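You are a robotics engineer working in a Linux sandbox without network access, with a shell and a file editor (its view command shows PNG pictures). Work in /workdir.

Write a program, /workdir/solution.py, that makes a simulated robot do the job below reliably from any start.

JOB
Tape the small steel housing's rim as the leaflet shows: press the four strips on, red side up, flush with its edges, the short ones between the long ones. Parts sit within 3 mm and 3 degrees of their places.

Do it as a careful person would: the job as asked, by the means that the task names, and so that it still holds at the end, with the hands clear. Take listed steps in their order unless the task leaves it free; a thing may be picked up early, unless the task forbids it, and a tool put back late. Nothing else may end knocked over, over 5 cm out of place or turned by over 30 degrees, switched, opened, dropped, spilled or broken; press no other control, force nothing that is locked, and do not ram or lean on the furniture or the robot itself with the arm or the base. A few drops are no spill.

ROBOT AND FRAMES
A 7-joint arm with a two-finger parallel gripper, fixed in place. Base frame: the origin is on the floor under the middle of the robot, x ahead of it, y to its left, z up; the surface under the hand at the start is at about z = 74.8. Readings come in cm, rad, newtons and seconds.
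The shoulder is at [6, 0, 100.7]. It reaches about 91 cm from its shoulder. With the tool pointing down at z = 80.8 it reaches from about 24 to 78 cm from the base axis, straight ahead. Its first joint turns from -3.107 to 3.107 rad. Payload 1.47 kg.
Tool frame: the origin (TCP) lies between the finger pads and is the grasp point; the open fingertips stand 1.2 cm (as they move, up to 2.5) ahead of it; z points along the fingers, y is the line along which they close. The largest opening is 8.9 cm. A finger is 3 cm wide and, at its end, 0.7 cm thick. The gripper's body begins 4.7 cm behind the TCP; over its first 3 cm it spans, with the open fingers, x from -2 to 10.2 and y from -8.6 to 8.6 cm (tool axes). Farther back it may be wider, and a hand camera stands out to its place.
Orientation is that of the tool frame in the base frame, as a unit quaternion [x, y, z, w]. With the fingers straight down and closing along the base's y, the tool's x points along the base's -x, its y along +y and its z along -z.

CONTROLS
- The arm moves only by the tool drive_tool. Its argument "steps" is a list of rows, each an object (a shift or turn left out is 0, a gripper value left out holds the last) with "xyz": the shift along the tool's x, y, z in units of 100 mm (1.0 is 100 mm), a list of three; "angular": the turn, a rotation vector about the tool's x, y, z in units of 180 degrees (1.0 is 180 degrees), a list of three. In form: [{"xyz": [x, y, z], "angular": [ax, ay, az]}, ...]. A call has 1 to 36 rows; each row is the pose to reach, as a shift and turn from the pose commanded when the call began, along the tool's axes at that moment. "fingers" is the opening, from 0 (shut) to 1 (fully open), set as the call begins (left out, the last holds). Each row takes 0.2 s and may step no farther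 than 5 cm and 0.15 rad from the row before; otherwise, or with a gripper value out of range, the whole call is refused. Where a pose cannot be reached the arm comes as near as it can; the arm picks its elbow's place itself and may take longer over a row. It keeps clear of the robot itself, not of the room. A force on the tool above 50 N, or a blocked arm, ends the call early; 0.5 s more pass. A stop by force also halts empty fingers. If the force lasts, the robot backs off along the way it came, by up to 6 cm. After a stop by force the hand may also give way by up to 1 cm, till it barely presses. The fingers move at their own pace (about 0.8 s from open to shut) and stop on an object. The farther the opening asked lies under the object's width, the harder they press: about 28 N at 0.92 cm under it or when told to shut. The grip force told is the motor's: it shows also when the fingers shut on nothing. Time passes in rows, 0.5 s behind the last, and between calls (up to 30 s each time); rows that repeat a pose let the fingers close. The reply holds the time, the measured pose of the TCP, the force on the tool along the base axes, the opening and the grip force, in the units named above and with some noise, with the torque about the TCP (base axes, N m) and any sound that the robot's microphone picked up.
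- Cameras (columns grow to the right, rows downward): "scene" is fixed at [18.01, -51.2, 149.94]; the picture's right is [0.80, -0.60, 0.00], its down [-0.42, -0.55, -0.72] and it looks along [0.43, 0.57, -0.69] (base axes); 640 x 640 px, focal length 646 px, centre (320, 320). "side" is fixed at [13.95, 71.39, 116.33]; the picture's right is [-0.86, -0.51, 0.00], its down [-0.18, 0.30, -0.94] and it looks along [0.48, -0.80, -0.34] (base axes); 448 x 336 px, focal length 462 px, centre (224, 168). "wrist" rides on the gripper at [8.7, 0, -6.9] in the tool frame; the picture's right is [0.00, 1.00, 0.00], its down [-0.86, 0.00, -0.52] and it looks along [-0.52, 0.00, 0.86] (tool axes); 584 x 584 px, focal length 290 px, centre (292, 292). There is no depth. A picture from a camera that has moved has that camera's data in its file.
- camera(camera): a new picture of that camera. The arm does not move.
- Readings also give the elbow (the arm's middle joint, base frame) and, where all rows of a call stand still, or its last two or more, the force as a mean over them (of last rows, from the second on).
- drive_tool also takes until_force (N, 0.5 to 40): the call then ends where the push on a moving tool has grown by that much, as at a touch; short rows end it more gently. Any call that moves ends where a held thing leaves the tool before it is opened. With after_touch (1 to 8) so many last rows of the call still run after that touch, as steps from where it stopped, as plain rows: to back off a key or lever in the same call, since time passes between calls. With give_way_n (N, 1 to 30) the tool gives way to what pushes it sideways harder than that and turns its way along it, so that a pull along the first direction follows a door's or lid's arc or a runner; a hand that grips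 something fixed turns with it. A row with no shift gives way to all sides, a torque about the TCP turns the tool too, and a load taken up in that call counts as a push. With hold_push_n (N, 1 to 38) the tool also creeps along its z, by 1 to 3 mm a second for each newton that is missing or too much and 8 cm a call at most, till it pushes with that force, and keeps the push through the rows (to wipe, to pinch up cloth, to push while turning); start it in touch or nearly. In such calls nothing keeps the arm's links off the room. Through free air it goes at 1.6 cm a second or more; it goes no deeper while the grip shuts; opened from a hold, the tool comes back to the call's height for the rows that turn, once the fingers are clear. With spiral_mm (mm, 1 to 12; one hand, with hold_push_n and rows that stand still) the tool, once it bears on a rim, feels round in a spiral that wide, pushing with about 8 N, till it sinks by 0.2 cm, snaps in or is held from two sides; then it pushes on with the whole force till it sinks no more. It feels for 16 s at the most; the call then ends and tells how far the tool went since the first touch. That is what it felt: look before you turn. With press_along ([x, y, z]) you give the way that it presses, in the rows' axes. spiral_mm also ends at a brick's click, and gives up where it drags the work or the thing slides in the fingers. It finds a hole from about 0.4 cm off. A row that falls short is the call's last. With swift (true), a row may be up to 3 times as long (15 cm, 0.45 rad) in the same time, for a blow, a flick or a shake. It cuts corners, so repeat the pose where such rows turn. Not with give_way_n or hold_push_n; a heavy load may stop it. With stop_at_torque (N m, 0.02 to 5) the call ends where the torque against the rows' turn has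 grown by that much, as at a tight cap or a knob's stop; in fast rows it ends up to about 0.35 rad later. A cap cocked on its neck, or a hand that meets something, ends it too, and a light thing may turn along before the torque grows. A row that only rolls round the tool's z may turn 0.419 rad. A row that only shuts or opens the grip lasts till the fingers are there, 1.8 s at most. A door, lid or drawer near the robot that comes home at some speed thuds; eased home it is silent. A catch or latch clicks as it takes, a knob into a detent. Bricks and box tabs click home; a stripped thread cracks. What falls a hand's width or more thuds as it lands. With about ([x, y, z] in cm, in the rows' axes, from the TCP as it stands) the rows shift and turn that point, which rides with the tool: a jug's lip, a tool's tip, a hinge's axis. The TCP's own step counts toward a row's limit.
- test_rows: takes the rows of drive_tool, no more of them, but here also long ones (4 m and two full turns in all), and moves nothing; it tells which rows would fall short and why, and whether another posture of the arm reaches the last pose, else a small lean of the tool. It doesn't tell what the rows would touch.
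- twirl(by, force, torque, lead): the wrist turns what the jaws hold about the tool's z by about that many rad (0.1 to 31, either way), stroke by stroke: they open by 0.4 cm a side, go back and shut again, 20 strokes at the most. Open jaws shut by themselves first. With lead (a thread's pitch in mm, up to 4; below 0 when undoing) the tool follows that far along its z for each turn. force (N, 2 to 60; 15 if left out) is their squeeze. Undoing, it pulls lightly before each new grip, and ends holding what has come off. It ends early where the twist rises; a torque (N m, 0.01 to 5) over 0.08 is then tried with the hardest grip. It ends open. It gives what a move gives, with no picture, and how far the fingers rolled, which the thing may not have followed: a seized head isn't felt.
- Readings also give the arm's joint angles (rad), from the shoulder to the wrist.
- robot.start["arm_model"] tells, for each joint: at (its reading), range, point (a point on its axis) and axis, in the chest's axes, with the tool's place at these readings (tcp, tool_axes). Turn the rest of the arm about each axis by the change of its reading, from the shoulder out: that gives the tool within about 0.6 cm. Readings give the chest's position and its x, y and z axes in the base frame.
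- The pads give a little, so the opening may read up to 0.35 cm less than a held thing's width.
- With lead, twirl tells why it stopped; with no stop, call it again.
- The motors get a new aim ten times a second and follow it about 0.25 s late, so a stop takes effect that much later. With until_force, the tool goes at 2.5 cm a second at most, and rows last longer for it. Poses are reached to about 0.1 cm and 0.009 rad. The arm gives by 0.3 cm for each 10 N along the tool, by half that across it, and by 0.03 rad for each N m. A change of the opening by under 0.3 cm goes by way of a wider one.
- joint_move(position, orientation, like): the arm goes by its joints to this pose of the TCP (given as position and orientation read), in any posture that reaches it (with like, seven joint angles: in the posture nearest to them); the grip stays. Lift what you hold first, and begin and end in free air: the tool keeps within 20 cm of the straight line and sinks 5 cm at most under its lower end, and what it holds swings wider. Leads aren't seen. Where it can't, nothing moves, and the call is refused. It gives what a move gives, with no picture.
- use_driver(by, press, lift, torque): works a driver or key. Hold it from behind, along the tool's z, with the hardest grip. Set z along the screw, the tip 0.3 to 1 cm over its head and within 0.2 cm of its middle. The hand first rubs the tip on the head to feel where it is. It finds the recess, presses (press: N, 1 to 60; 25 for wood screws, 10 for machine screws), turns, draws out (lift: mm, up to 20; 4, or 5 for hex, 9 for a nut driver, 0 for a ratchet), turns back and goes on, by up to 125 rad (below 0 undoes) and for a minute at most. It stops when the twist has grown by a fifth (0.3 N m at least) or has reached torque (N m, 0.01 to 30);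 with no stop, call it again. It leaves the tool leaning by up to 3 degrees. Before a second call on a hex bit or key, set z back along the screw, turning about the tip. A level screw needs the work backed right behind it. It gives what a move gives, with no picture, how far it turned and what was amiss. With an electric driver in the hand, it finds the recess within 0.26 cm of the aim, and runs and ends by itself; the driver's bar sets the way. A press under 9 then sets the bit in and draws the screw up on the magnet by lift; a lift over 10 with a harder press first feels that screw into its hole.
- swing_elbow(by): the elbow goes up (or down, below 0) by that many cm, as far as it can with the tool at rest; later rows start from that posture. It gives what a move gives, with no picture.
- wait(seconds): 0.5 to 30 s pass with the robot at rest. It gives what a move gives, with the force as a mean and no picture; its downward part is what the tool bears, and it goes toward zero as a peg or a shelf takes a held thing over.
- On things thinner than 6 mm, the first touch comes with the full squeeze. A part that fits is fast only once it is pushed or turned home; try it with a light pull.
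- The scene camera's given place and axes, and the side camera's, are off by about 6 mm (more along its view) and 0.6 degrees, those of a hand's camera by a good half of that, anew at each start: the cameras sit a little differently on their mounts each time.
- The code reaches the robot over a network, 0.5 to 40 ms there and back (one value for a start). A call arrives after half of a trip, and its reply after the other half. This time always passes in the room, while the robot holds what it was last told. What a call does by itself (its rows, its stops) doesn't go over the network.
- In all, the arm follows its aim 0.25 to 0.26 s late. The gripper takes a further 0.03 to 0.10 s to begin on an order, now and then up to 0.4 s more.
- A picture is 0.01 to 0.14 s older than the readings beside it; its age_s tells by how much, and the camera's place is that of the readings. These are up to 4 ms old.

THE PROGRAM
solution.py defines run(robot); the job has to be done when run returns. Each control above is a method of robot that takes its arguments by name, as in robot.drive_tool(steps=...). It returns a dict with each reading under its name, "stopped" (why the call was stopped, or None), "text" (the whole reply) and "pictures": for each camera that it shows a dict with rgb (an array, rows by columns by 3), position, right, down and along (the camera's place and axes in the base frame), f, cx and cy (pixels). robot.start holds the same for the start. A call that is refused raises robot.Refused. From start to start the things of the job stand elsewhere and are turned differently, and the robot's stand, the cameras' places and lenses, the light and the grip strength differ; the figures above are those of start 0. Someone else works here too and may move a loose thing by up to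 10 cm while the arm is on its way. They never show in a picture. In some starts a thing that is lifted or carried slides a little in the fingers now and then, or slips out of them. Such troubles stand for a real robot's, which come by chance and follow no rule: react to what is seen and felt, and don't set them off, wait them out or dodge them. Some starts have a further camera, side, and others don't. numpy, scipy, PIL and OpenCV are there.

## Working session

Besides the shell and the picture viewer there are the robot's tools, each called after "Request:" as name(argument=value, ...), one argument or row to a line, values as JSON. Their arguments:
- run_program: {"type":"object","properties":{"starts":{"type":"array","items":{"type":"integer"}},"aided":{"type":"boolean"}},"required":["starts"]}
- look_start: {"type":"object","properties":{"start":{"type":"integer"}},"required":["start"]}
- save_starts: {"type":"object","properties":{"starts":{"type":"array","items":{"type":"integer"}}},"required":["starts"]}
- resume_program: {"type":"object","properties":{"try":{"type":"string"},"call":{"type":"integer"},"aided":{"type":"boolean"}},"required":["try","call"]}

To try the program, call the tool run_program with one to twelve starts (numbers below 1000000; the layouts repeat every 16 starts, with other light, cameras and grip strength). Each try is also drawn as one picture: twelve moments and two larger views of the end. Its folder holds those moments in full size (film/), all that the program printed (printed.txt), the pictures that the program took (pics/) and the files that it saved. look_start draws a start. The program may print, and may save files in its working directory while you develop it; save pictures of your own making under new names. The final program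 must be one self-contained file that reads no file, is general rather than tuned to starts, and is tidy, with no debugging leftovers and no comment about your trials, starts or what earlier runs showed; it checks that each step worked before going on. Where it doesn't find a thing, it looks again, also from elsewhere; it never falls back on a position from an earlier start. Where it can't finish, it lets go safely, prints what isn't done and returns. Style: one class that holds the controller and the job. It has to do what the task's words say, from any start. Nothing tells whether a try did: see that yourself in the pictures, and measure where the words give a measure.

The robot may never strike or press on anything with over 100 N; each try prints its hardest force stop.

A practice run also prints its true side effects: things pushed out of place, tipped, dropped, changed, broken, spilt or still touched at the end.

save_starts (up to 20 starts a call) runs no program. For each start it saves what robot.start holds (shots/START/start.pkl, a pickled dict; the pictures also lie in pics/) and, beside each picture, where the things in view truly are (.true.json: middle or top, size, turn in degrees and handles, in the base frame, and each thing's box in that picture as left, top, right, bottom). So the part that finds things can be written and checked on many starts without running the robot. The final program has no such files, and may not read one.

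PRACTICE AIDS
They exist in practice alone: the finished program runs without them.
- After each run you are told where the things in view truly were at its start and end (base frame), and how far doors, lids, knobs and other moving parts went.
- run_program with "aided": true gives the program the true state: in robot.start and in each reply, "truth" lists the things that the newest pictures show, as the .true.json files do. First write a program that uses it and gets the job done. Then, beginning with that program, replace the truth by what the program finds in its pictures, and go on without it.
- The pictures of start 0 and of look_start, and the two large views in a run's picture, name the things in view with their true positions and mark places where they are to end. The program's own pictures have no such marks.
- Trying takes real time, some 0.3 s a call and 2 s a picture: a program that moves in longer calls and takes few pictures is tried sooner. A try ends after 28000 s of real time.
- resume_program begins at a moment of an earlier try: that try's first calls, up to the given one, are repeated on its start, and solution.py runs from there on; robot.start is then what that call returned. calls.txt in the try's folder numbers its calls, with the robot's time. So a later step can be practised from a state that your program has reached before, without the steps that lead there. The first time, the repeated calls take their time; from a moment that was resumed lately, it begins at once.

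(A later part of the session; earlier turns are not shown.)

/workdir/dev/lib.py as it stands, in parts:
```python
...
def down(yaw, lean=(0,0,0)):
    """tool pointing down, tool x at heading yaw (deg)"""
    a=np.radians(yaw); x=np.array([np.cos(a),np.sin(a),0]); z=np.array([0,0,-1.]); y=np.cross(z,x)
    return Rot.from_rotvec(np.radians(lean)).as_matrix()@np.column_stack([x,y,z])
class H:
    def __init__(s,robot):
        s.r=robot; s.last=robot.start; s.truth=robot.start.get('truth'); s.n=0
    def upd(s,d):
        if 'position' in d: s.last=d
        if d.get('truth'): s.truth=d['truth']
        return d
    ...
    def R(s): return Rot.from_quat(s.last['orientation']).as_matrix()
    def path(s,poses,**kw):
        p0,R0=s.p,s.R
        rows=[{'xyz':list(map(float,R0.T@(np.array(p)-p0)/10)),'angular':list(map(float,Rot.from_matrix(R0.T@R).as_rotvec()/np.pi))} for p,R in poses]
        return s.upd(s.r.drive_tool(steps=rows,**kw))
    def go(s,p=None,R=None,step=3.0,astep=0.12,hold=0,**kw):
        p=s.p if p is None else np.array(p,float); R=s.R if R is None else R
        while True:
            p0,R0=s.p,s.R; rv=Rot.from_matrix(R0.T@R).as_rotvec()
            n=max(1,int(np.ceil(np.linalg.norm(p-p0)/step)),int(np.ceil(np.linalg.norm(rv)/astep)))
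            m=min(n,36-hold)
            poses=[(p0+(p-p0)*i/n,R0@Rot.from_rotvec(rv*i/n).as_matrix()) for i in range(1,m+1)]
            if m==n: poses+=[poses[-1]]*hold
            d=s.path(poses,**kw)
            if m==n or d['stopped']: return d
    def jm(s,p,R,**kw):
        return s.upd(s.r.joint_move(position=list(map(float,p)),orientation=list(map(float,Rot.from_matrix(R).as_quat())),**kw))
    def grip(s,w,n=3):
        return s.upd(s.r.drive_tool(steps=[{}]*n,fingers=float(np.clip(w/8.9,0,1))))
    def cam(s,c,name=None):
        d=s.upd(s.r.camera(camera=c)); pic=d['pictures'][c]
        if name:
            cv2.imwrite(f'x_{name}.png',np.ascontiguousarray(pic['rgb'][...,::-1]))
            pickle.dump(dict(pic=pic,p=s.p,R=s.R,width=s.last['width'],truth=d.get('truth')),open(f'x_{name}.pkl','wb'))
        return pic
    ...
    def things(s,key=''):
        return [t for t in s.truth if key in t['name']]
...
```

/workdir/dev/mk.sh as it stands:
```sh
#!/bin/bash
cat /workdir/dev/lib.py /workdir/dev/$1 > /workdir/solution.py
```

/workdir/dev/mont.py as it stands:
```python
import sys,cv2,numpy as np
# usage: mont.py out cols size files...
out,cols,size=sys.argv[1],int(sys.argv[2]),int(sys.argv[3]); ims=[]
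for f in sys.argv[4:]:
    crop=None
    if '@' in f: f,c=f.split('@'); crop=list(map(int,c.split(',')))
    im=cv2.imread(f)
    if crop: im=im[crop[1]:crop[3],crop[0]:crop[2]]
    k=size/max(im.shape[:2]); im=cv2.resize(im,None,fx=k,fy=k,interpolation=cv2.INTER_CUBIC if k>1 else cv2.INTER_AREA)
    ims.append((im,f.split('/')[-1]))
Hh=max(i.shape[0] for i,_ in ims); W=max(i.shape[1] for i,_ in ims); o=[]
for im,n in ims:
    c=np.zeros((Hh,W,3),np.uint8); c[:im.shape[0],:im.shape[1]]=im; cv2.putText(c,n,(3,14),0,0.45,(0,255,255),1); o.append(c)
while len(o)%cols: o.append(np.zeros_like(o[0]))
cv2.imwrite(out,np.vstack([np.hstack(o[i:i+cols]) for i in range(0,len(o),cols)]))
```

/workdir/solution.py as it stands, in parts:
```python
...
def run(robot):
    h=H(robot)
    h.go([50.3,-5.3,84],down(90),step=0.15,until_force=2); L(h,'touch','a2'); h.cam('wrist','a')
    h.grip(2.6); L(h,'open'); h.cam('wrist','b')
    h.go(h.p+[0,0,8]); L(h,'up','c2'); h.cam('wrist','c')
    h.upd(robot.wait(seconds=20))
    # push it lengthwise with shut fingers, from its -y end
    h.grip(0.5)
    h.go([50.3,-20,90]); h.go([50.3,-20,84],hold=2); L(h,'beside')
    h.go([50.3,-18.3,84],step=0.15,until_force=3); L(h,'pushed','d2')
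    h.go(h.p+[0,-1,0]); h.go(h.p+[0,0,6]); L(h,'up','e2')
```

Request:
resume_program(
  try="runs/005_start0",
  call=69,
  aided=true,
)

```text
start 0: the program ran to its end; ended at 118 s after 20 calls; force stops 0; side effects: none; picture: runs/006_start0/film.png
truly, at the start (base frame, cm): long foam tape strip middle [58.9, 25.1, 77.7], turned -90.0 degrees; long foam tape strip middle [64.9, 23.5, 77.7], turned -90.0 degrees; short foam tape strip middle [58.8, -27.5, 78.1], turned -91.0 degrees; short foam tape strip middle [64.8, -27.9, 78.1], turned -88.0 degrees; small steel housing middle [57.3, -4.7, 78.7], turned -90.0 degrees
truly, at the end (base frame, cm): long foam tape strip middle [53.9, 5.5, 78.2], turned -63.0 degrees; long foam tape strip middle [64.9, 23.5, 77.7], turned -90.0 degrees; short foam tape strip middle [58.8, -27.5, 78.1], turned -91.0 degrees; short foam tape strip middle [64.8, -27.9, 78.1], turned -88.0 degrees; small steel housing middle [57.3, -4.7, 78.7], turned -90.0 degrees; taping leaflet middle [88.0, -10.5, 87.3], turned -93.0 degrees
touch [50.77 -2.94 84.73] [-0.2, -1.3, 2.4] 1.6 0.3 [([53.9, 5.5, 78.2], -63.0, 0, [74.0, 82.4])]
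open [50.8  -2.81 84.72] [1.5, 0.1, 2.2] 2.59 0.1 [([53.9, 5.5, 78.2], -63.0, 0, [74.0, 82.4])]
up [50.78 -2.85 92.85] [0.3, 0.0, -0.3] 2.59 0.1 [([53.9, 5.5, 78.2], -63.0, 0, [74.0, 82.4])]
beside [ 49.86 -19.68  83.87] [-1.4, 0.0, 0.0] 0.41 0.0 [([53.9, 5.5, 78.2], -63.0, 0, [74.0, 82.4])]
pushed [ 50.39 -18.42  84.01] [0.0, 0.5, -0.7] 0.41 0.0 [([53.9, 5.5, 78.2], -63.0, 0, [74.0, 82.4])]
up [ 50.06 -19.15  89.93] [0.0, -0.2, -0.2] 0.41 0.0 [([53.9, 5.5, 78.2], -63.0, 0, [74.0, 82.4])]
```

```bash
cd /workdir; tail -5 runs/005_start0/calls.txt; head -3 runs/005_start0/calls.txt; echo; sed -n 60,80p runs/006_start0/calls.txt; ls runs/006_start0/film; cat runs/006_start0/printed.txt | head -3
```

```text
65 75.0 s camera
66 75.1 s camera
67 76.9 s drive_tool
68 76.9 s camera
69 77.0 s camera
1 2.0 s joint_move
2 4.3 s drive_tool
3 6.1 s drive_tool

60 68.9 s camera
61 70.9 s drive_tool
62 71.0 s camera
63 71.0 s camera
64 73.3 s drive_tool
65 73.3 s camera
66 73.4 s camera
67 75.2 s drive_tool
68 75.2 s camera
69 75.3 s camera
70 83.1 s drive_tool
71 85.7 s drive_tool
72 85.8 s camera
73 85.8 s camera
74 87.2 s drive_tool
75 87.3 s camera
76 87.3 s camera
77 88.5 s drive_tool
78 88.5 s camera
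79 88.6 s camera
80 109.2 s wait
00_47s.png
01_53s.png
02_64s.png
03_69s.png
04_75s.png
05_83s.png
06_86s.png
07_89s.png
08_109s.png
09_114s.png
10_118s.png
11_118s.png
touch [50.77 -2.94 84.73] [-0.2, -1.3, 2.4] 1.6 0.3 [([53.9, 5.5, 78.2], -63.0, 0, [74.0, 82.4])]
open [50.8  -2.81 84.72] [1.5, 0.1, 2.2] 2.59 0.1 [([53.9, 5.5, 78.2], -63.0, 0, [74.0, 82.4])]
up [50.78 -2.85 92.85] [0.3, 0.0, -0.3] 2.59 0.1 [([53.9, 5.5, 78.2], -63.0, 0, [74.0, 82.4])]
```

View /workdir/runs/006_start0/film.png

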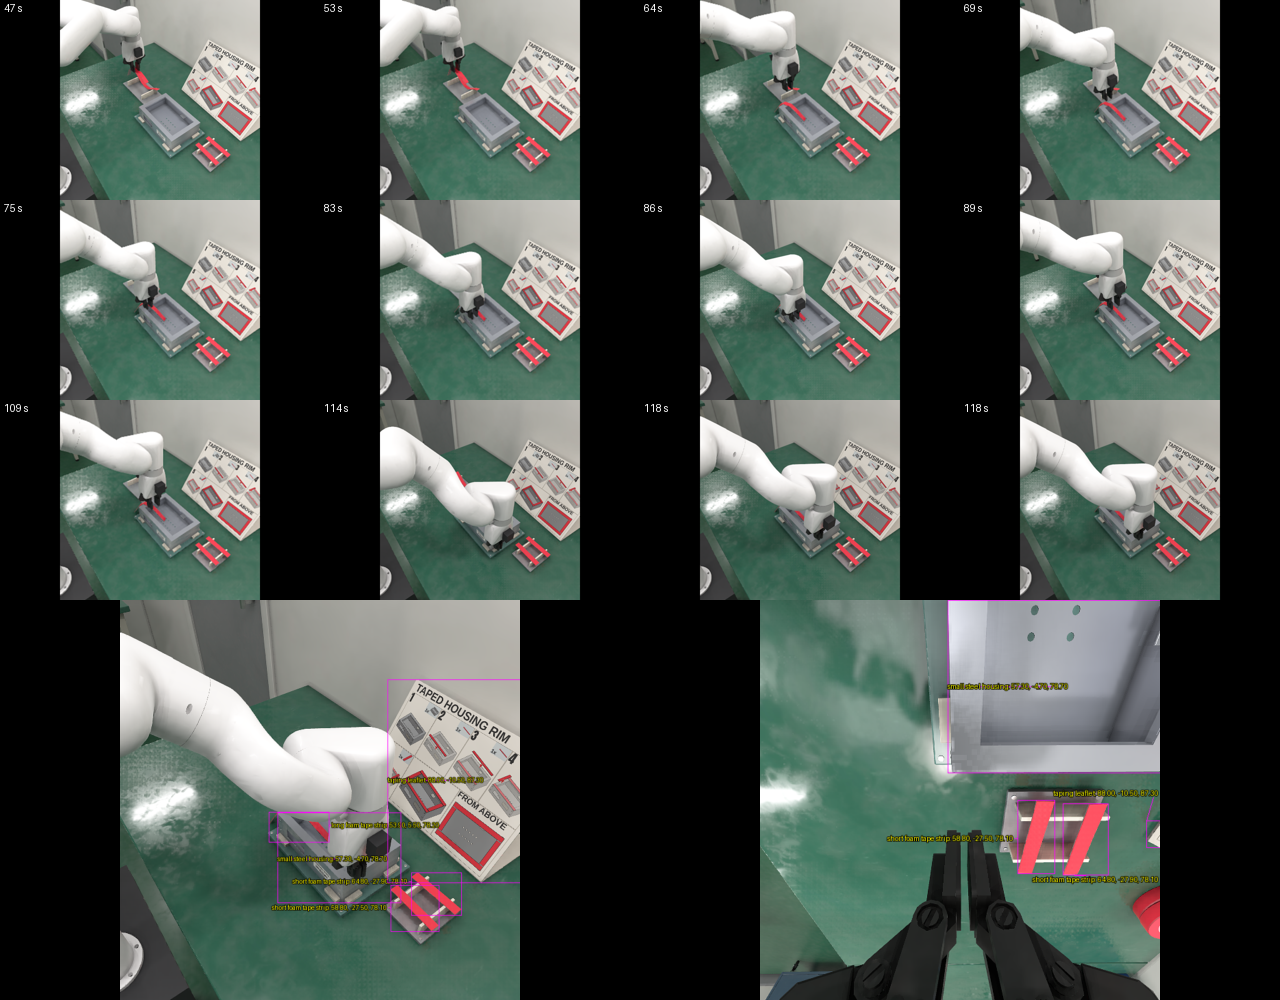

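```bash
cd /workdir; paste runs/005_start0/calls.txt runs/006_start0/calls.txt | sed -n '33,60p'
```

```text
33 46.9 s camera	33 46.9 s camera
34 47.0 s camera	34 47.0 s camera
35 47.1 s camera	35 47.1 s camera
36 48.1 s wait	36 48.1 s wait
37 49.2 s wait	37 49.2 s wait
38 50.2 s wait	38 50.2 s wait
39 51.2 s wait	39 51.2 s wait
40 52.0 s drive_tool	40 52.0 s drive_tool
41 52.7 s drive_tool	41 52.7 s drive_tool
42 53.5 s drive_tool	42 53.4 s drive_tool
43 54.2 s drive_tool	43 54.2 s drive_tool
44 54.2 s camera	44 54.2 s camera
45 54.3 s camera	45 54.3 s camera
46 54.3 s camera	46 54.3 s camera
47 55.3 s drive_tool	47 55.2 s drive_tool
48 56.2 s drive_tool	48 56.2 s drive_tool
49 57.1 s drive_tool	49 57.1 s drive_tool
50 58.1 s drive_tool	50 58.1 s drive_tool
51 59.0 s drive_tool	51 59.0 s drive_tool
52 60.0 s drive_tool	52 59.9 s drive_tool
53 61.3 s drive_tool	53 61.2 s drive_tool
54 65.4 s drive_tool	54 63.8 s drive_tool
55 66.8 s drive_tool	55 65.1 s drive_tool
56 66.8 s camera	56 65.1 s camera
57 66.9 s camera	57 65.2 s camera
58 70.5 s drive_tool	58 68.8 s drive_tool
59 70.5 s camera	59 68.8 s camera
60 70.6 s camera	60 68.9 s camera
```

```bash
cd /workdir/dev && python3 - <<'E'
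s=open('lib.py').read()
s=s.replace("s.truth=robot.start.get('truth'); s.n=0","s.truth=robot.start.get('truth'); s.n=0; s.cp,s.cR=s.p,s.R")
s=s.replace("""        p0,R0=s.p,s.R
        rows=""","""        p0,R0=s.cp,s.cR
        rows=""")
s=s.replace("""        return s.upd(s.r.drive_tool(steps=rows,**kw))
""","""        d=s.upd(s.r.drive_tool(steps=rows,**kw))
        if d['stopped']:
            s.cp,s.cR=s.p,s.R
            if 'as much as was asked' not in d['stopped']: print('STOP',d['stopped'])
        else: s.cp,s.cR=np.array(poses[-1][0],float),poses[-1][1]
        return d
""")
s=s.replace("p=s.p if p is None else np.array(p,float); R=s.R if R is None else R","p=s.cp if p is None else np.array(p,float); R=s.cR if R is None else R")
s=s.replace("p0,R0=s.p,s.R; rv=","p0,R0=s.cp,s.cR; rv=")
s=s.replace("""        return s.upd(s.r.joint_move(position=list(map(float,p)),orientation=list(map(float,Rot.from_matrix(R).as_quat())),**kw))""","""        d=s.upd(s.r.joint_move(position=list(map(float,p)),orientation=list(map(float,Rot.from_matrix(R).as_quat())),**kw))
        s.cp,s.cR=np.array(p,float),R
        return d
    def err(s): return np.r_[s.p-s.cp,np.degrees(Rot.from_matrix(s.R@s.cR.T).as_rotvec())]""")
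open('lib.py','w').write(s)
E
cat > e4.py <<'E'
def L(h,tag,name=None):
    h.cam('scene',name); t=[t for t in h.things('long') if t['centre'][0]<56]; d=h.last
    print(tag,h.p,h.err(),d['force'],d['width'],d['gripper_force'],[(a['centre'],a['yaw'],a['tilt'],a['foot_top_z']) for a in t])
def run(robot):
    h=H(robot)
    h.jm([58.9,25.1,90],down(90)); h.grip(3.2); print(h.err())
    h.go([58.9,25.1,80],hold=2); print(h.err())
    h.go([58.9,25.1,77.6],step=.5,hold=2); print(h.err())
    h.grip(1.4,5); print(h.err(),h.last['width'],h.last['gripper_force'])
    h.go([58.9,25.1,96],step=2); print(h.err())
    h.go([50.3,-4.7,96],step=2); print(h.err())
    h.go([50.3,-4.7,86],step=0.5,hold=2);L(h,'low')
    h.go([50.3,-4.7,84],step=0.15,until_force=2); L(h,'touch','a2'); h.cam('wrist','a')
    h.grip(2.6); L(h,'open'); h.cam('wrist','b')
    h.go(h.cp+[0,0,8]); L(h,'up','c2'); h.cam('wrist','c')
    h.upd(robot.wait(seconds=20))
    h.grip(0.5)
    h.go([50.3,-20,90]); h.go([50.3,-20,84],hold=2); L(h,'beside')
    h.go([50.3,-17.0,84.7],hold=2); L(h,'beside')
    h.go([50.3,-17.5,84],step=0.15,until_force=3); L(h,'pushed','d2')
    h.go(h.cp+[0,-1,0]); h.go(h.cp+[0,0,6]); L(h,'up','e2')
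E
python3 - <<'E'
s=open('/workdir/dev/e4.py').read()
s=s.replace("""h.go([50.3,-20,84],hold=2); L(h,'beside')
    h.go([50.3,-17.0,84.7],hold=2); L(h,'beside')
    h.go([50.3,-17.5,84],step=0.15,until_force=3); L(h,'pushed','d2')""","""h.go([50.3,-19,84.75],hold=2); L(h,'beside')
    h.go([50.3,-17.5,84.75],step=0.1,until_force=4); L(h,'pushed','d2')""")
open('/workdir/dev/e4.py','w').write(s)
E
./mk.sh e4.py
```

```text
(no output)
```

Request:
run_program(
  starts=[0],
  aided=true,
)

```text
start 0: the program ran to its end; ended at 57 s after 28 calls; force stops 0; side effects: none; picture: runs/007_start0/film.png
truly, at the start (base frame, cm): long foam tape strip middle [58.9, 25.1, 77.7], turned -90.0 degrees; long foam tape strip middle [64.9, 23.5, 77.7], turned -90.0 degrees; short foam tape strip middle [58.8, -27.5, 78.1], turned -91.0 degrees; short foam tape strip middle [64.8, -27.9, 78.1], turned -88.0 degrees; small steel housing middle [57.3, -4.7, 78.7], turned -90.0 degrees
truly, at the end (base frame, cm): long foam tape strip middle [56.8, 24.7, 78.0], turned -90.0 degrees; long foam tape strip middle [64.9, 23.5, 77.7], turned -90.0 degrees; short foam tape strip middle [58.8, -27.5, 78.1], turned -91.0 degrees; short foam tape strip middle [64.8, -27.9, 78.1], turned -88.0 degrees; small steel housing middle [57.3, -4.6, 78.7], turned -90.0 degrees; taping leaflet middle [88.0, -10.5, 87.3], turned -93.0 degrees
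[ 0.     0.    -0.01  -0.162  0.     0.081]
[-0.21   0.05   0.07  -0.162  0.     0.081]
[-0.17   0.03   0.2   -0.162  0.     0.081]
[-0.17   0.03   0.21  -0.162  0.     0.081] 1.36 0.1
[ 0.01   0.04   0.08  -0.162  0.     0.081]
[ 0.04  -0.08  -0.27  -0.162  0.     0.081]
low [50.35 -4.61 85.95] [ 0.05   0.09  -0.05  -0.162  0.     0.081] [-0.3, 0.4, 0.1] 1.36 0.0 []
touch [50.39 -4.68 84.71] [0. 0. 0. 0. 0. 0.] [0.0, 0.6, -0.7] 1.36 0.1 []
open [50.4  -4.68 84.71] [ 0.01   0.     0.    -0.    -0.    -0.081] [0.2, -1.0, -0.6] 2.56 0.0 []
up [50.45 -4.8  92.48] [ 0.06  -0.12  -0.23  -0.081 -0.081  0.   ] [0.6, -1.3, 0.0] 2.56 0.1 []
beside [ 50.18 -19.07  84.55] [-0.12 -0.07 -0.2   0.    0.    0.  ] [-0.8, -0.4, 1.0] 0.51 0.0 []
pushed [ 50.23 -18.1   84.68] [0. 0. 0. 0. 0. 0.] [0.4, 0.3, 2.5] 0.43 0.1 []
up [ 50.03 -18.99  90.73] [-0.2   0.11  0.05  0.    0.    0.  ] [-0.1, 0.2, -0.3] 0.56 0.2 []
```

```bash
cd /workdir; d=runs/007_start0; ls $d/film; head -12 $d/calls.txt; c=@170,170,370,370; python3 dev/mont.py v.png 4 350 $(ls $d/film/* | head -4 | sed "s/$/$c/")
```

```text
00_0s.png
01_6s.png
02_12s.png
03_21s.png
04_21s.png
05_24s.png
06_27s.png
07_47s.png
08_52s.png
09_55s.png
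10_57s.png
11_57s.png
1 2.4 s joint_move
2 4.1 s drive_tool
3 5.9 s drive_tool
4 7.8 s drive_tool
5 9.8 s drive_tool
6 12.3 s drive_tool
7 16.1 s drive_tool
8 21.0 s drive_tool
9 21.1 s camera
10 23.8 s drive_tool
11 23.8 s camera
12 23.9 s camera
```

View /workdir/v.png

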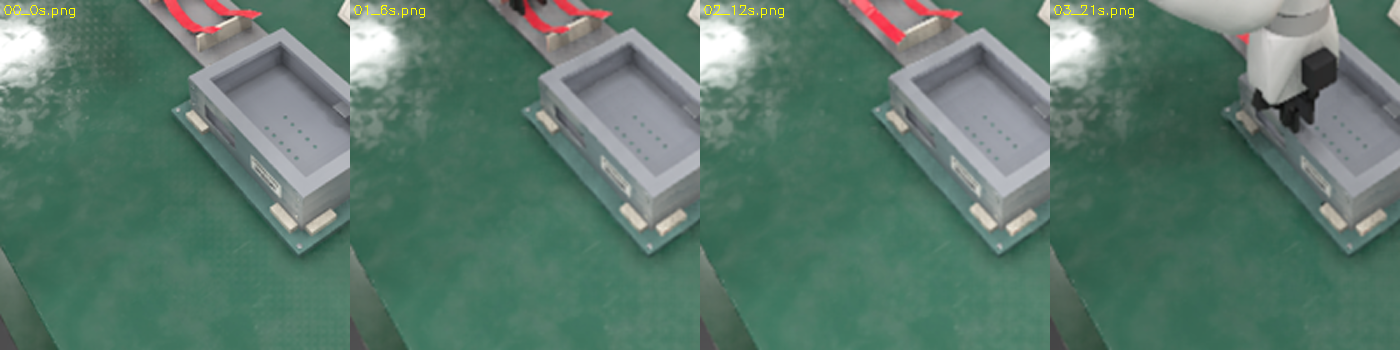

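```bash
cd /workdir; d=runs/007_start0; python3 -c "
import cv2; print(cv2.imread('$d/film/00_0s.png').shape)"; c=@130,130,270,250; python3 dev/mont.py v.png 4 400 $(ls $d/film/* | head -3 | sed "s/$/$c/") $d/x_c2.png@180,180,360,335
```

```text
(400, 640, 3)
```

View /workdir/v.png

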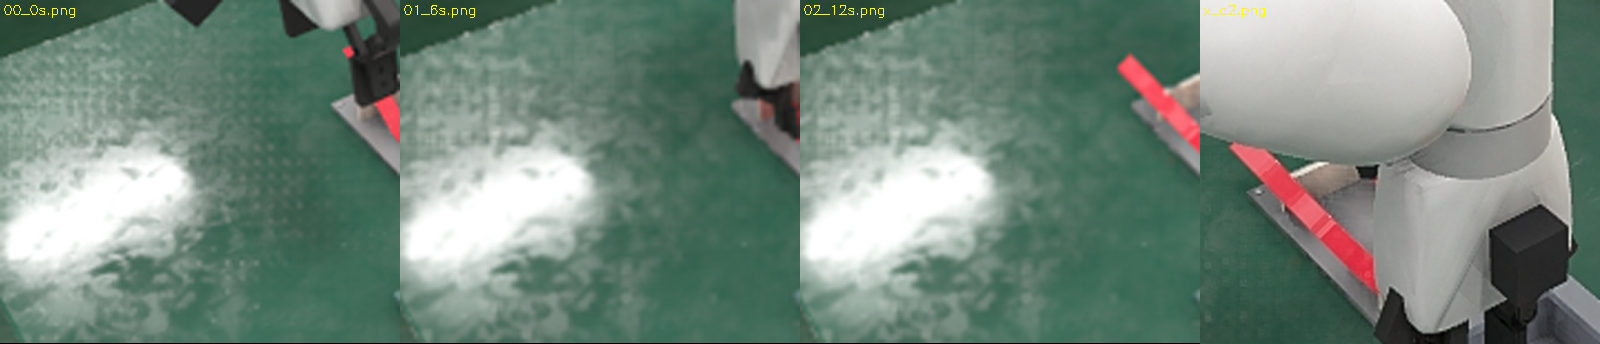

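```bash
cd /workdir/dev && cat > e5.py <<'E'
def L(h,tag,name=None,key='long',f=lambda t:True):
    h.cam('scene',name); t=[t for t in h.things(key) if f(t)]; d=h.last
    print(tag,h.p,d['force'],d['width'],d['gripper_force'],[(a['centre'],a['yaw'],a['tilt'],a['foot_top_z']) for a in t])
def run(robot):
    h=H(robot)
    f=lambda t:t['centre'][0]<62
    h.jm([58.9,24.8,90],down(90)); h.grip(3.0)
    h.go([58.9,24.8,78.5],hold=2); h.go([58.9,24.8,77],step=.1,until_force=2); print(h.p)
    h.grip(1.72,5); L(h,'grip',f=f); h.cam('wrist','a')
    h.go([58.9,24.8,96],step=1.5); L(h,'lift','b2',f=f); h.cam('wrist','b')
    h.go([50.3,-5,96],step=1.5);L(h,'over',f=f)
    h.go([50.3,-5,86],step=0.5,hold=2);L(h,'low',f=f)
    h.go([50.3,-5,84],step=0.15,until_force=2); L(h,'touch','c2',f=f); h.cam('wrist','c')
    h.grip(2.6); L(h,'open',f=f)
    h.go(h.cp+[0,0,8]); L(h,'up','d2',f=f); h.cam('wrist','d')
    h.upd(robot.wait(seconds=20))
    h.grip(0.5)
    h.go([50.3,-20,90]); h.go([50.3,-19,84.9],hold=2); L(h,'beside',f=f)
    h.go([50.3,-17.5,84.9],step=0.1,until_force=4); L(h,'pushed','e2',f=f)
    h.go(h.cp+[0,-1,0]); h.go(h.cp+[0,0,10]); L(h,'up','f2',f=f)
    # far strip: off-centre, tilted
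    f=lambda t:t['centre'][0]>62
    R=down(90,(27,0,0)); tip=np.array([64.9,28.3,75.4]); z=R[:,2]
    h.go([64.9,22,92],down(90)); h.grip(3.0); h.go(tip-z*8,R); h.go(tip-z*2.47,R,step=.5,hold=2,until_force=3); h.cam('wrist','g')
    h.grip(1.7,5); L(h,'grip',f=f)
    h.go(h.cp+[0,0,4],step=1); L(h,'lift',f=f); h.go(h.cp+[0,0,14],down(90),step=1); L(h,'lift','h2',f=f); h.cam('wrist','h'); h.cam('side','h3')
    h.go([64.3,-1,96],step=1.5);L(h,'over','i2',f=f)
E
./mk.sh e5.py
```

```text
(no output)
```

Request:
run_program(
  starts=[0],
  aided=true,
)

```text
start 0: the program ran to its end; ended at 80 s after 47 calls; force stops 0; side effects: rim long is still touched; picture: runs/008_start0/film.png
truly, at the start (base frame, cm): long foam tape strip middle [58.9, 25.1, 77.7], turned -90.0 degrees; long foam tape strip middle [64.9, 23.5, 77.7], turned -90.0 degrees; short foam tape strip middle [58.8, -27.5, 78.1], turned -91.0 degrees; short foam tape strip middle [64.8, -27.9, 78.1], turned -88.0 degrees; small steel housing middle [57.3, -4.7, 78.7], turned -90.0 degrees
truly, at the end (base frame, cm): long foam tape strip middle [50.3, -4.5, 82.8], turned -90.0 degrees; long foam tape strip middle [64.5, -0.8, 88.5], turned -90.0 degrees; short foam tape strip middle [58.8, -27.5, 78.1], turned -91.0 degrees; short foam tape strip middle [64.8, -27.9, 78.1], turned -88.0 degrees; small steel housing middle [57.3, -4.7, 78.7], turned -90.0 degrees; taping leaflet middle [88.0, -10.5, 87.3], turned -93.0 degrees
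[58.94 24.77 77.3 ]
grip [59.   24.74 77.35] [-0.8, 1.0, 0.5] 1.9 6.0 [([59.0, 25.1, 77.7], -90.0, 7, [74.8, 80.6])]
lift [58.9  25.01 95.96] [0.0, 0.3, -0.2] 1.9 6.1 [([58.9, 23.6, 90.2], -90.0, 7, [85.8, 94.7])]
over [50.54 -4.96 96.07] [0.5, -0.3, 0.3] 1.9 5.7 [([50.5, -5.8, 89.7], -90.0, 3, [85.5, 94.0])]
low [50.33 -4.89 86.13] [-0.4, 0.4, 0.5] 1.9 6.0 [([50.3, -4.4, 83.1], -90.0, 3, [82.2, 84.0])]
touch [50.3  -4.98 85.79] [-0.2, -0.4, -1.2] 1.9 5.5 [([50.3, -4.5, 82.9], -90.0, 3, [82.2, 83.7])]
open [50.28 -4.95 85.88] [0.1, -0.7, 0.7] 2.61 0.0 [([50.3, -4.5, 82.8], -90.0, 1, [82.2, 83.3])]
up [50.34 -5.01 93.66] [0.0, 0.0, 0.1] 2.61 0.0 [([50.3, -4.5, 82.8], -90.0, 1, [82.2, 83.3])]
beside [ 50.3  -19.08  84.93] [0.5, 0.0, -0.5] 0.39 0.0 [([50.3, -4.5, 82.8], -90.0, 1, [82.2, 83.3])]
pushed [ 50.43 -17.46  85.06] [-0.2, 0.3, -0.3] 0.39 0.0 [([50.3, -4.5, 82.8], -90.0, 1, [82.2, 83.3])]
up [ 50.26 -18.49  95.16] [-1.0, 0.4, -0.5] 0.39 0.0 [([50.3, -4.5, 82.8], -90.0, 1, [82.2, 83.3])]
grip [64.89 27.14 77.73] [0.5, 0.6, 1.3] 1.87 4.7 [([64.9, 23.5, 77.8], -90.0, 6, [74.8, 80.7])]
lift [64.96 27.2  81.65] [0.0, 0.4, -0.4] 1.87 5.2 [([65.0, 22.9, 80.4], -90.0, 9, [76.9, 83.8])]
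lift [64.85 27.09 95.63] [0.1, 0.5, 0.1] 1.87 5.5 [([64.8, 26.2, 88.2], -90.0, 47, [82.0, 94.4])]
over [64.49 -1.03 95.95] [-1.0, 0.3, -0.3] 1.87 5.2 [([64.5, -0.8, 88.5], -90.0, 43, [82.2, 94.7])]
```

```bash
cd /workdir; d=runs/008_start0; c=@220,230,440,470; python3 dev/mont.py v.png 4 440 $d/x_a.png $d/x_b.png $d/x_d.png $d/x_f2.png$c $d/x_g.png $d/x_h.png $d/x_h3.png@20,20,280,300 $d/x_i2.png@220,180,480,440
```

```text
(no output)
```

View /workdir/v.png

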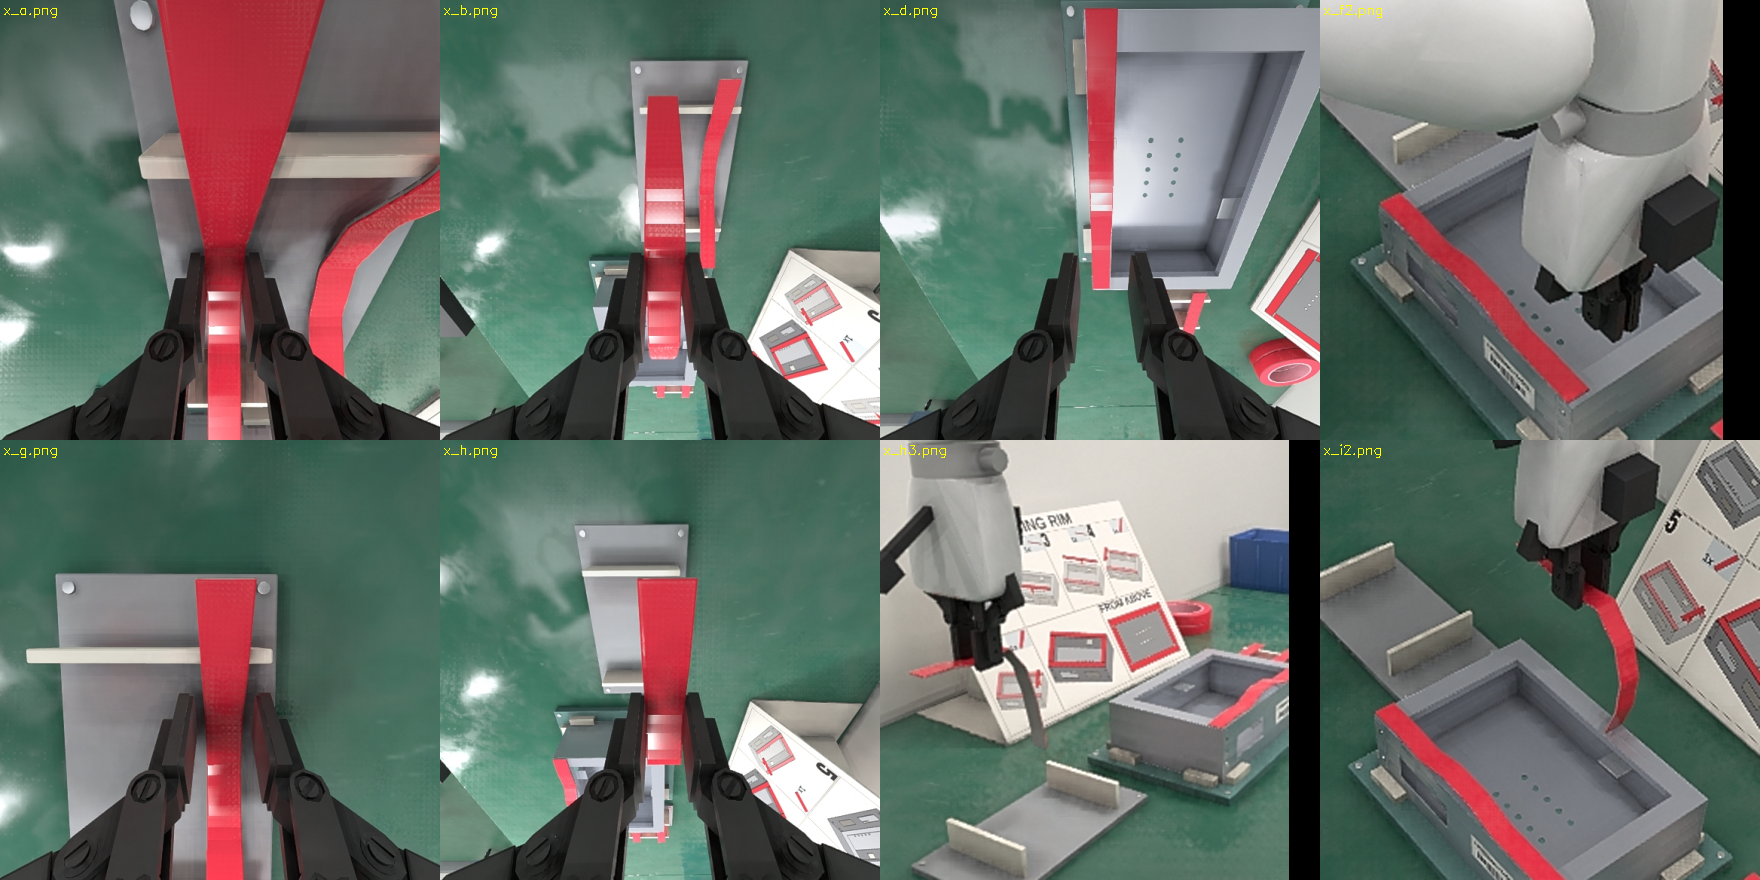

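```bash
cd /workdir/dev && cat > e6.py <<'E'
def L(h,tag,name=None,key='long',f=lambda t:t['centre'][0]<62):
    d=h.upd(h.r.wait(seconds=1.0)); h.cam('scene',name); t=[t for t in h.things(key) if f(t)]
    print(tag,h.p,d['force'],d['width'],d['gripper_force'],[(a['centre'],a['yaw'],a['tilt'],a['foot_top_z']) for a in t])
def run(robot):
    h=H(robot)
    h.jm([58.9,24.8,90],down(90)); h.grip(3.0)
    h.go([58.9,24.8,78.5],hold=2); h.go([58.9,24.8,77],step=.1,until_force=3); print(h.p)
    h.grip(1.72,5); L(h,'grip')
    h.go([58.9,24.8,96],step=1.5)
    h.go([50.3,-5,96],step=1.5);L(h,'over')
    for i,z in enumerate((88,87,86.5,86,85.5,85)):
        h.go([50.3,-5,z],step=0.3,hold=2);L(h,'low',f'a{i}')
    for i,dy in enumerate((.2,.4,.7,1.0,1.5)):
        h.go([50.3,-5+dy,85],step=0.1,hold=2);L(h,'slide',f'b{i}')
    h.cam('wrist','w')
    for i,dz in enumerate((.5,1,2,4,7)):
        h.go([50.3,-3.5,85+dz],step=0.2,hold=2);L(h,'peel',f'c{i}')
E
./mk.sh e6.py
```

```text
(no output)
```

Request:
run_program(
  starts=[0],
  aided=true,
)

```text
start 0: the program ran to its end; ended at 82 s after 60 calls; force stops 0; side effects: rim long is still touched; picture: runs/009_start0/film.png
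truly, at the start (base frame, cm): long foam tape strip middle [58.9, 25.1, 77.7], turned -90.0 degrees; long foam tape strip middle [64.9, 23.5, 77.7], turned -90.0 degrees; short foam tape strip middle [58.8, -27.5, 78.1], turned -91.0 degrees; short foam tape strip middle [64.8, -27.9, 78.1], turned -88.0 degrees; small steel housing middle [57.3, -4.7, 78.7], turned -90.0 degrees
truly, at the end (base frame, cm): long foam tape strip middle [50.5, -4.7, 86.4], turned -90.0 degrees; long foam tape strip middle [64.9, 23.5, 77.7], turned -90.0 degrees; short foam tape strip middle [58.8, -27.5, 78.1], turned -91.0 degrees; short foam tape strip middle [64.8, -27.9, 78.1], turned -88.0 degrees; small steel housing middle [57.3, -4.6, 78.7], turned -90.0 degrees; taping leaflet middle [88.0, -10.5, 87.3], turned -93.0 degrees
[58.93 24.79 77.29]
grip [58.94 24.79 77.33] [0.9, -0.1, 0.7] 1.87 5.4 [([58.9, 25.1, 77.7], -90.0, 6, [74.9, 80.6])]
over [50.52 -5.04 96.  ] [0.4, 0.1, 1.1] 1.87 5.5 [([50.5, -6.6, 90.3], -90.0, 6, [85.8, 94.8])]
low [50.35 -5.05 88.12] [0.0, 0.0, -0.1] 1.87 5.6 [([50.3, -4.7, 84.5], -90.0, 6, [82.2, 86.9])]
low [50.32 -5.03 87.1 ] [-0.1, 0.1, 0.0] 1.87 5.4 [([50.3, -4.5, 84.0], -90.0, 6, [82.2, 85.8])]
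low [50.26 -5.1  86.51] [-1.2, -0.5, -0.5] 1.87 6.1 [([50.3, -4.5, 83.7], -90.0, 6, [82.2, 85.3])]
low [50.38 -5.08 85.99] [0.2, -0.6, -0.5] 1.87 5.5 [([50.4, -4.5, 83.4], -90.0, 6, [82.2, 84.7])]
low [50.38 -5.05 85.55] [1.9, -0.1, -0.9] 1.91 5.3 [([50.4, -4.5, 83.2], -90.0, 6, [82.2, 84.2])]
low [50.31 -5.04 84.99] [0.0, -1.0, 0.0] 1.88 4.8 [([50.3, -4.6, 82.9], -90.0, 7, [82.2, 83.6])]
slide [50.31 -4.76 84.97] [0.3, 0.8, -0.6] 1.88 4.7 [([50.3, -4.2, 82.9], -90.0, 6, [82.2, 83.6])]
slide [50.29 -4.67 85.11] [1.1, 0.7, -0.3] 1.88 5.3 [([50.3, -4.2, 83.0], -90.0, 6, [82.2, 83.7])]
slide [50.27 -4.29 85.01] [0.3, -0.8, 0.2] 1.88 5.7 [([50.3, -3.8, 82.9], -90.0, 7, [82.2, 83.6])]
slide [50.34 -4.06 85.12] [-0.1, 0.3, 0.0] 1.88 5.4 [([50.3, -3.6, 82.9], -90.0, 7, [82.2, 83.7])]
slide [50.31 -3.49 85.1 ] [0.4, 0.3, 0.0] 1.88 4.8 [([50.3, -3.0, 82.9], -90.0, 8, [82.2, 83.6])]
peel [50.35 -3.54 85.59] [-0.5, -0.3, 0.2] 1.88 5.6 [([50.3, -3.1, 83.1], -90.0, 8, [82.1, 84.1])]
peel [50.36 -3.45 86.13] [-0.2, 0.9, -0.4] 1.88 5.3 [([50.4, -2.9, 83.3], -90.0, 8, [82.0, 84.6])]
peel [50.35 -3.56 87.12] [0.8, -0.3, 1.3] 1.88 5.5 [([50.4, -3.1, 83.8], -90.0, 8, [82.0, 85.6])]
peel [50.33 -3.59 89.08] [-0.1, -0.6, 0.1] 1.88 5.5 [([50.3, -3.5, 84.9], -90.0, 8, [82.2, 87.6])]
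peel [50.44 -3.47 92.02] [0.0, 0.8, 0.2] 1.88 5.1 [([50.5, -4.7, 86.4], -90.0, 8, [82.2, 90.5])]
```

```bash
cd /workdir; d=runs/009_start0; c=@235,290,395,460; python3 dev/mont.py v.png 4 440 $d/x_a0.png$c $d/x_a3.png$c $d/x_a5.png$c $d/x_b4.png$c $d/x_c2.png$c $d/x_c4.png$c $d/x_w.png runs/008_start0/x_f2.png$c
```

```text
(no output)
```

View /workdir/v.png

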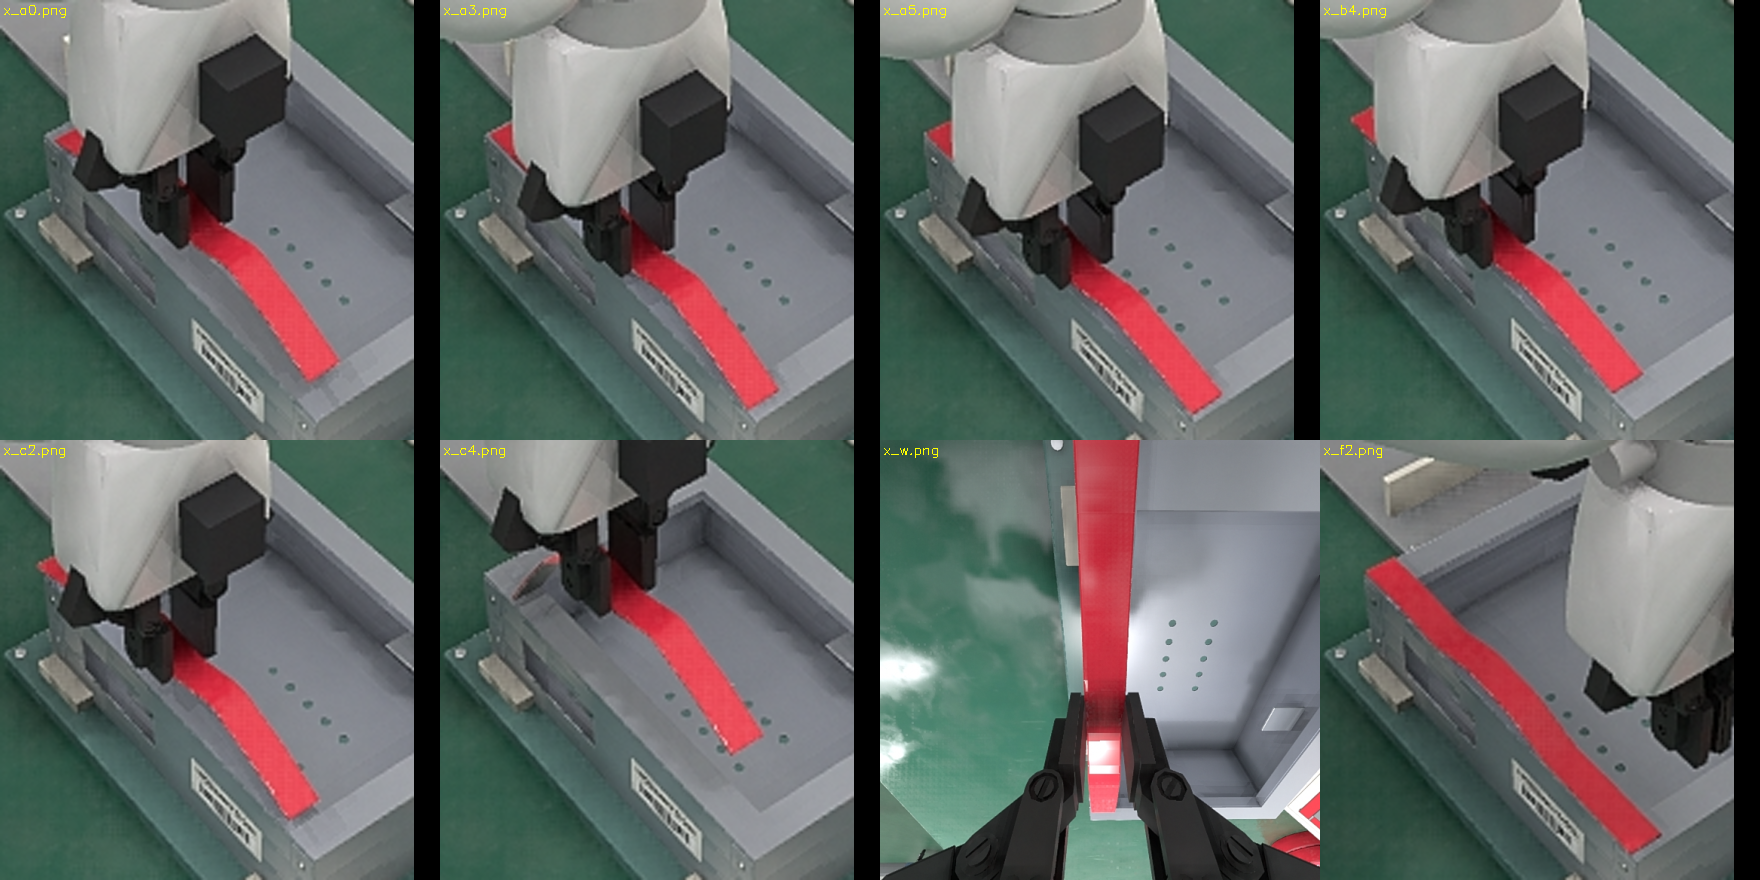

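```bash
cd /workdir/dev && cat > e7.py <<'E'
def L(h,tag,name=None,key='short',f=lambda t:t['centre'][0]<62):
    d=h.upd(h.r.wait(seconds=2.0)); h.cam('wrist',name); t=[t for t in h.things(key) if f(t)]
    print(tag,h.p,d['force'],d['width'],d['gripper_force'],[(a['centre'],a['yaw'],a['tilt'],a['foot_top_z']) for a in t])
def run(robot):
    h=H(robot)
    h.jm([58.8,-27.5,90],down(89)); h.grip(3.0)
    h.go([58.8,-27.5,80.1],step=1,hold=2)
    h.grip(1.65,5); L(h,'grip','a')
    h.go([58.8,-27.5,90],step=1.5)
    h.go([50.3,-15.2,88],down(90),step=1.5);L(h,'over','b')
    h.go([50.3,-15.2,85.3],step=0.5,hold=2);L(h,'low')
    h.go([50.3,-15.2,84.3],step=0.1,until_force=3);L(h,'touch')
    h.grip(3);L(h,'open')
    for F in (0,3,10,25):
        h.go([h.cp[0],h.cp[1],87])
        if F:
            h.grip(0.2)
            for y in (-11,-14):
                h.go([50.3,y,86]); h.go([50.3,y,85.2]); h.go([50.3,y,83.5],step=0.05,until_force=F); d=h.upd(robot.wait(seconds=.5)); print('pressed',h.p,d['force'],d['text'][:80].replace('\n',' ')); h.go([50.3,y,86.5])
            h.grip(3)
        h.go([50.3,-19.2,87]); h.go([50.3,-19.2,84.3],step=.5,hold=2); h.grip(1.6,4); L(h,f'F{F} regrip')
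        for dy in (.2,.4,.6):
            h.go([50.3,-19.2-dy,84.3],step=0.1,hold=2); L(h,'  pull')
        h.go([50.3,-19.2,84.3],step=0.1,hold=2); L(h,'  back')
        h.go([50.3,-19.0,85.5],step=0.1,hold=2); L(h,'  lift',f'c{F}')
        h.go([50.3,-19.2,84.5],step=0.1,hold=2)
        h.grip(3)
    h.go([50.3,-19.2,95])
E
./mk.sh e7.py
```

```text
(no output)
```

Request:
run_program(
  starts=[0],
  aided=true,
)

```text
start 0: the program ran to its end; ended at 234 s after 148 calls; force stops 0; side effects: none; picture: runs/010_start0/film.png
truly, at the start (base frame, cm): long foam tape strip middle [58.9, 25.1, 77.7], turned -90.0 degrees; long foam tape strip middle [64.9, 23.5, 77.7], turned -90.0 degrees; short foam tape strip middle [58.8, -27.5, 78.1], turned -91.0 degrees; short foam tape strip middle [64.8, -27.9, 78.1], turned -88.0 degrees; small steel housing middle [57.3, -4.7, 78.7], turned -90.0 degrees
truly, at the end (base frame, cm): long foam tape strip middle [58.9, 25.1, 77.7], turned -90.0 degrees; long foam tape strip middle [64.9, 23.5, 77.7], turned -90.0 degrees; short foam tape strip middle [50.3, -15.0, 82.0], turned -90.0 degrees; short foam tape strip middle [64.8, -27.9, 78.1], turned -88.0 degrees; small steel housing middle [57.3, -4.6, 78.7], turned -90.0 degrees; taping leaflet middle [88.0, -10.5, 87.3], turned -93.0 degrees
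2
F3 regrip [ 50.25 -19.27  84.26] [0.2, -0.3, 0.4] 1.88 8.0 [([50.3, -15.1, 82.3], -90.0, 0, [82.1, 82.4])]
  pull [ 50.25 -19.41  84.26] [1.7, 3.0, -0.7] 1.88 8.3 [([50.3, -15.2, 82.3], -90.0, 0, [82.1, 82.4])]
  pull [ 50.29 -19.46  84.22] [0.7, 3.3, 1.2] 1.88 8.3 [([50.3, -15.3, 82.2], -90.0, 0, [82.1, 82.4])]
  pull [ 50.34 -19.79  84.23] [-0.4, 0.3, 0.1] 1.88 8.2 [([50.3, -15.6, 82.3], -90.0, 0, [82.1, 82.4])]
  back [ 50.37 -19.14  84.34] [0.2, 1.2, -0.8] 1.88 8.7 [([50.4, -15.0, 82.4], -90.0, 0, [82.2, 82.5])]
  lift [ 50.3  -19.03  85.54] [-0.4, -0.2, -0.4] 1.88 8.2 [([50.3, -14.9, 83.0], -90.0, 11, [82.2, 83.7])]
pressed [ 50.38 -11.01  84.88] [-0.4, -0.6, 1.9] time_s: 129.2 position: [50.38, -11.01, 84.88] orientation: [0.707, 0.708, 0.001
pressed [ 50.26 -14.05  84.86] [0.1, 1.2, 0.3] time_s: 136.6 position: [50.26, -14.05, 84.86] orientation: [0.706, 0.708, 0.001
F10 regrip [ 50.26 -19.08  84.39] [0.0, -0.1, 0.6] 1.91 8.4 [([50.3, -15.0, 82.3], -90.0, 0, [82.1, 82.4])]
  pull [ 50.29 -19.14  84.36] [0.1, 1.9, 2.2] 1.91 8.5 [([50.3, -15.0, 82.2], -90.0, 0, [82.1, 82.4])]
  pull [ 50.33 -19.37  84.34] [0.7, 3.1, 1.0] 1.88 8.8 [([50.3, -15.3, 82.2], -90.0, 0, [82.1, 82.4])]
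  pull [ 50.35 -19.44  84.33] [-0.4, 5.9, -0.5] 1.88 9.2 [([50.3, -15.3, 82.3], -90.0, 0, [82.1, 82.4])]
  back [ 50.31 -19.43  84.28] [1.2, -2.7, 0.6] 1.88 8.5 [([50.3, -15.3, 82.2], -90.0, 0, [82.1, 82.4])]
  lift [ 50.27 -18.85  85.46] [-0.1, -0.3, 0.4] 1.88 8.6 [([50.3, -14.8, 82.9], -90.0, 9, [82.2, 83.5])]
pressed [ 50.32 -10.92  84.84] [0.1, 0.3, 2.8] time_s: 185.8 position: [50.32, -10.92, 84.84] orientation: [0.708, 0.706, 0.001
STOP stopped in row 1: the held thing left the tool; the commanded pose is now the measured one
pressed [ 50.21 -13.91  84.86] [-0.9, -0.5, 5.3] time_s: 195.8 position: [50.21, -13.91, 84.86] orientation: [0.708, 0.706, 0.002
F25 regrip [ 50.29 -19.16  84.29] [0.1, 0.2, 0.4] 1.89 8.5 [([50.3, -14.9, 82.3], -90.0, 0, [82.1, 82.4])]
  pull [ 50.37 -19.35  84.26] [-0.9, 3.1, -0.2] 1.89 8.7 [([50.4, -15.1, 82.3], -90.0, 0, [82.1, 82.4])]
  pull [ 50.31 -19.61  84.27] [-0.4, -1.9, 0.7] 1.89 8.5 [([50.3, -15.4, 82.3], -90.0, 0, [82.1, 82.4])]
  pull [ 50.28 -19.82  84.17] [-0.2, -0.3, -0.2] 1.89 8.8 [([50.3, -15.6, 82.2], -90.0, 0, [82.0, 82.4])]
  back [ 50.29 -19.12  84.27] [0.1, 1.9, 0.6] 1.89 8.7 [([50.3, -14.9, 82.3], -90.0, 2, [82.1, 82.5])]
  lift [ 50.24 -19.07  85.51] [0.2, 0.5, 0.4] 1.89 8.5 [([50.3, -14.9, 83.0], -90.0, 9, [82.2, 83.7])]
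```

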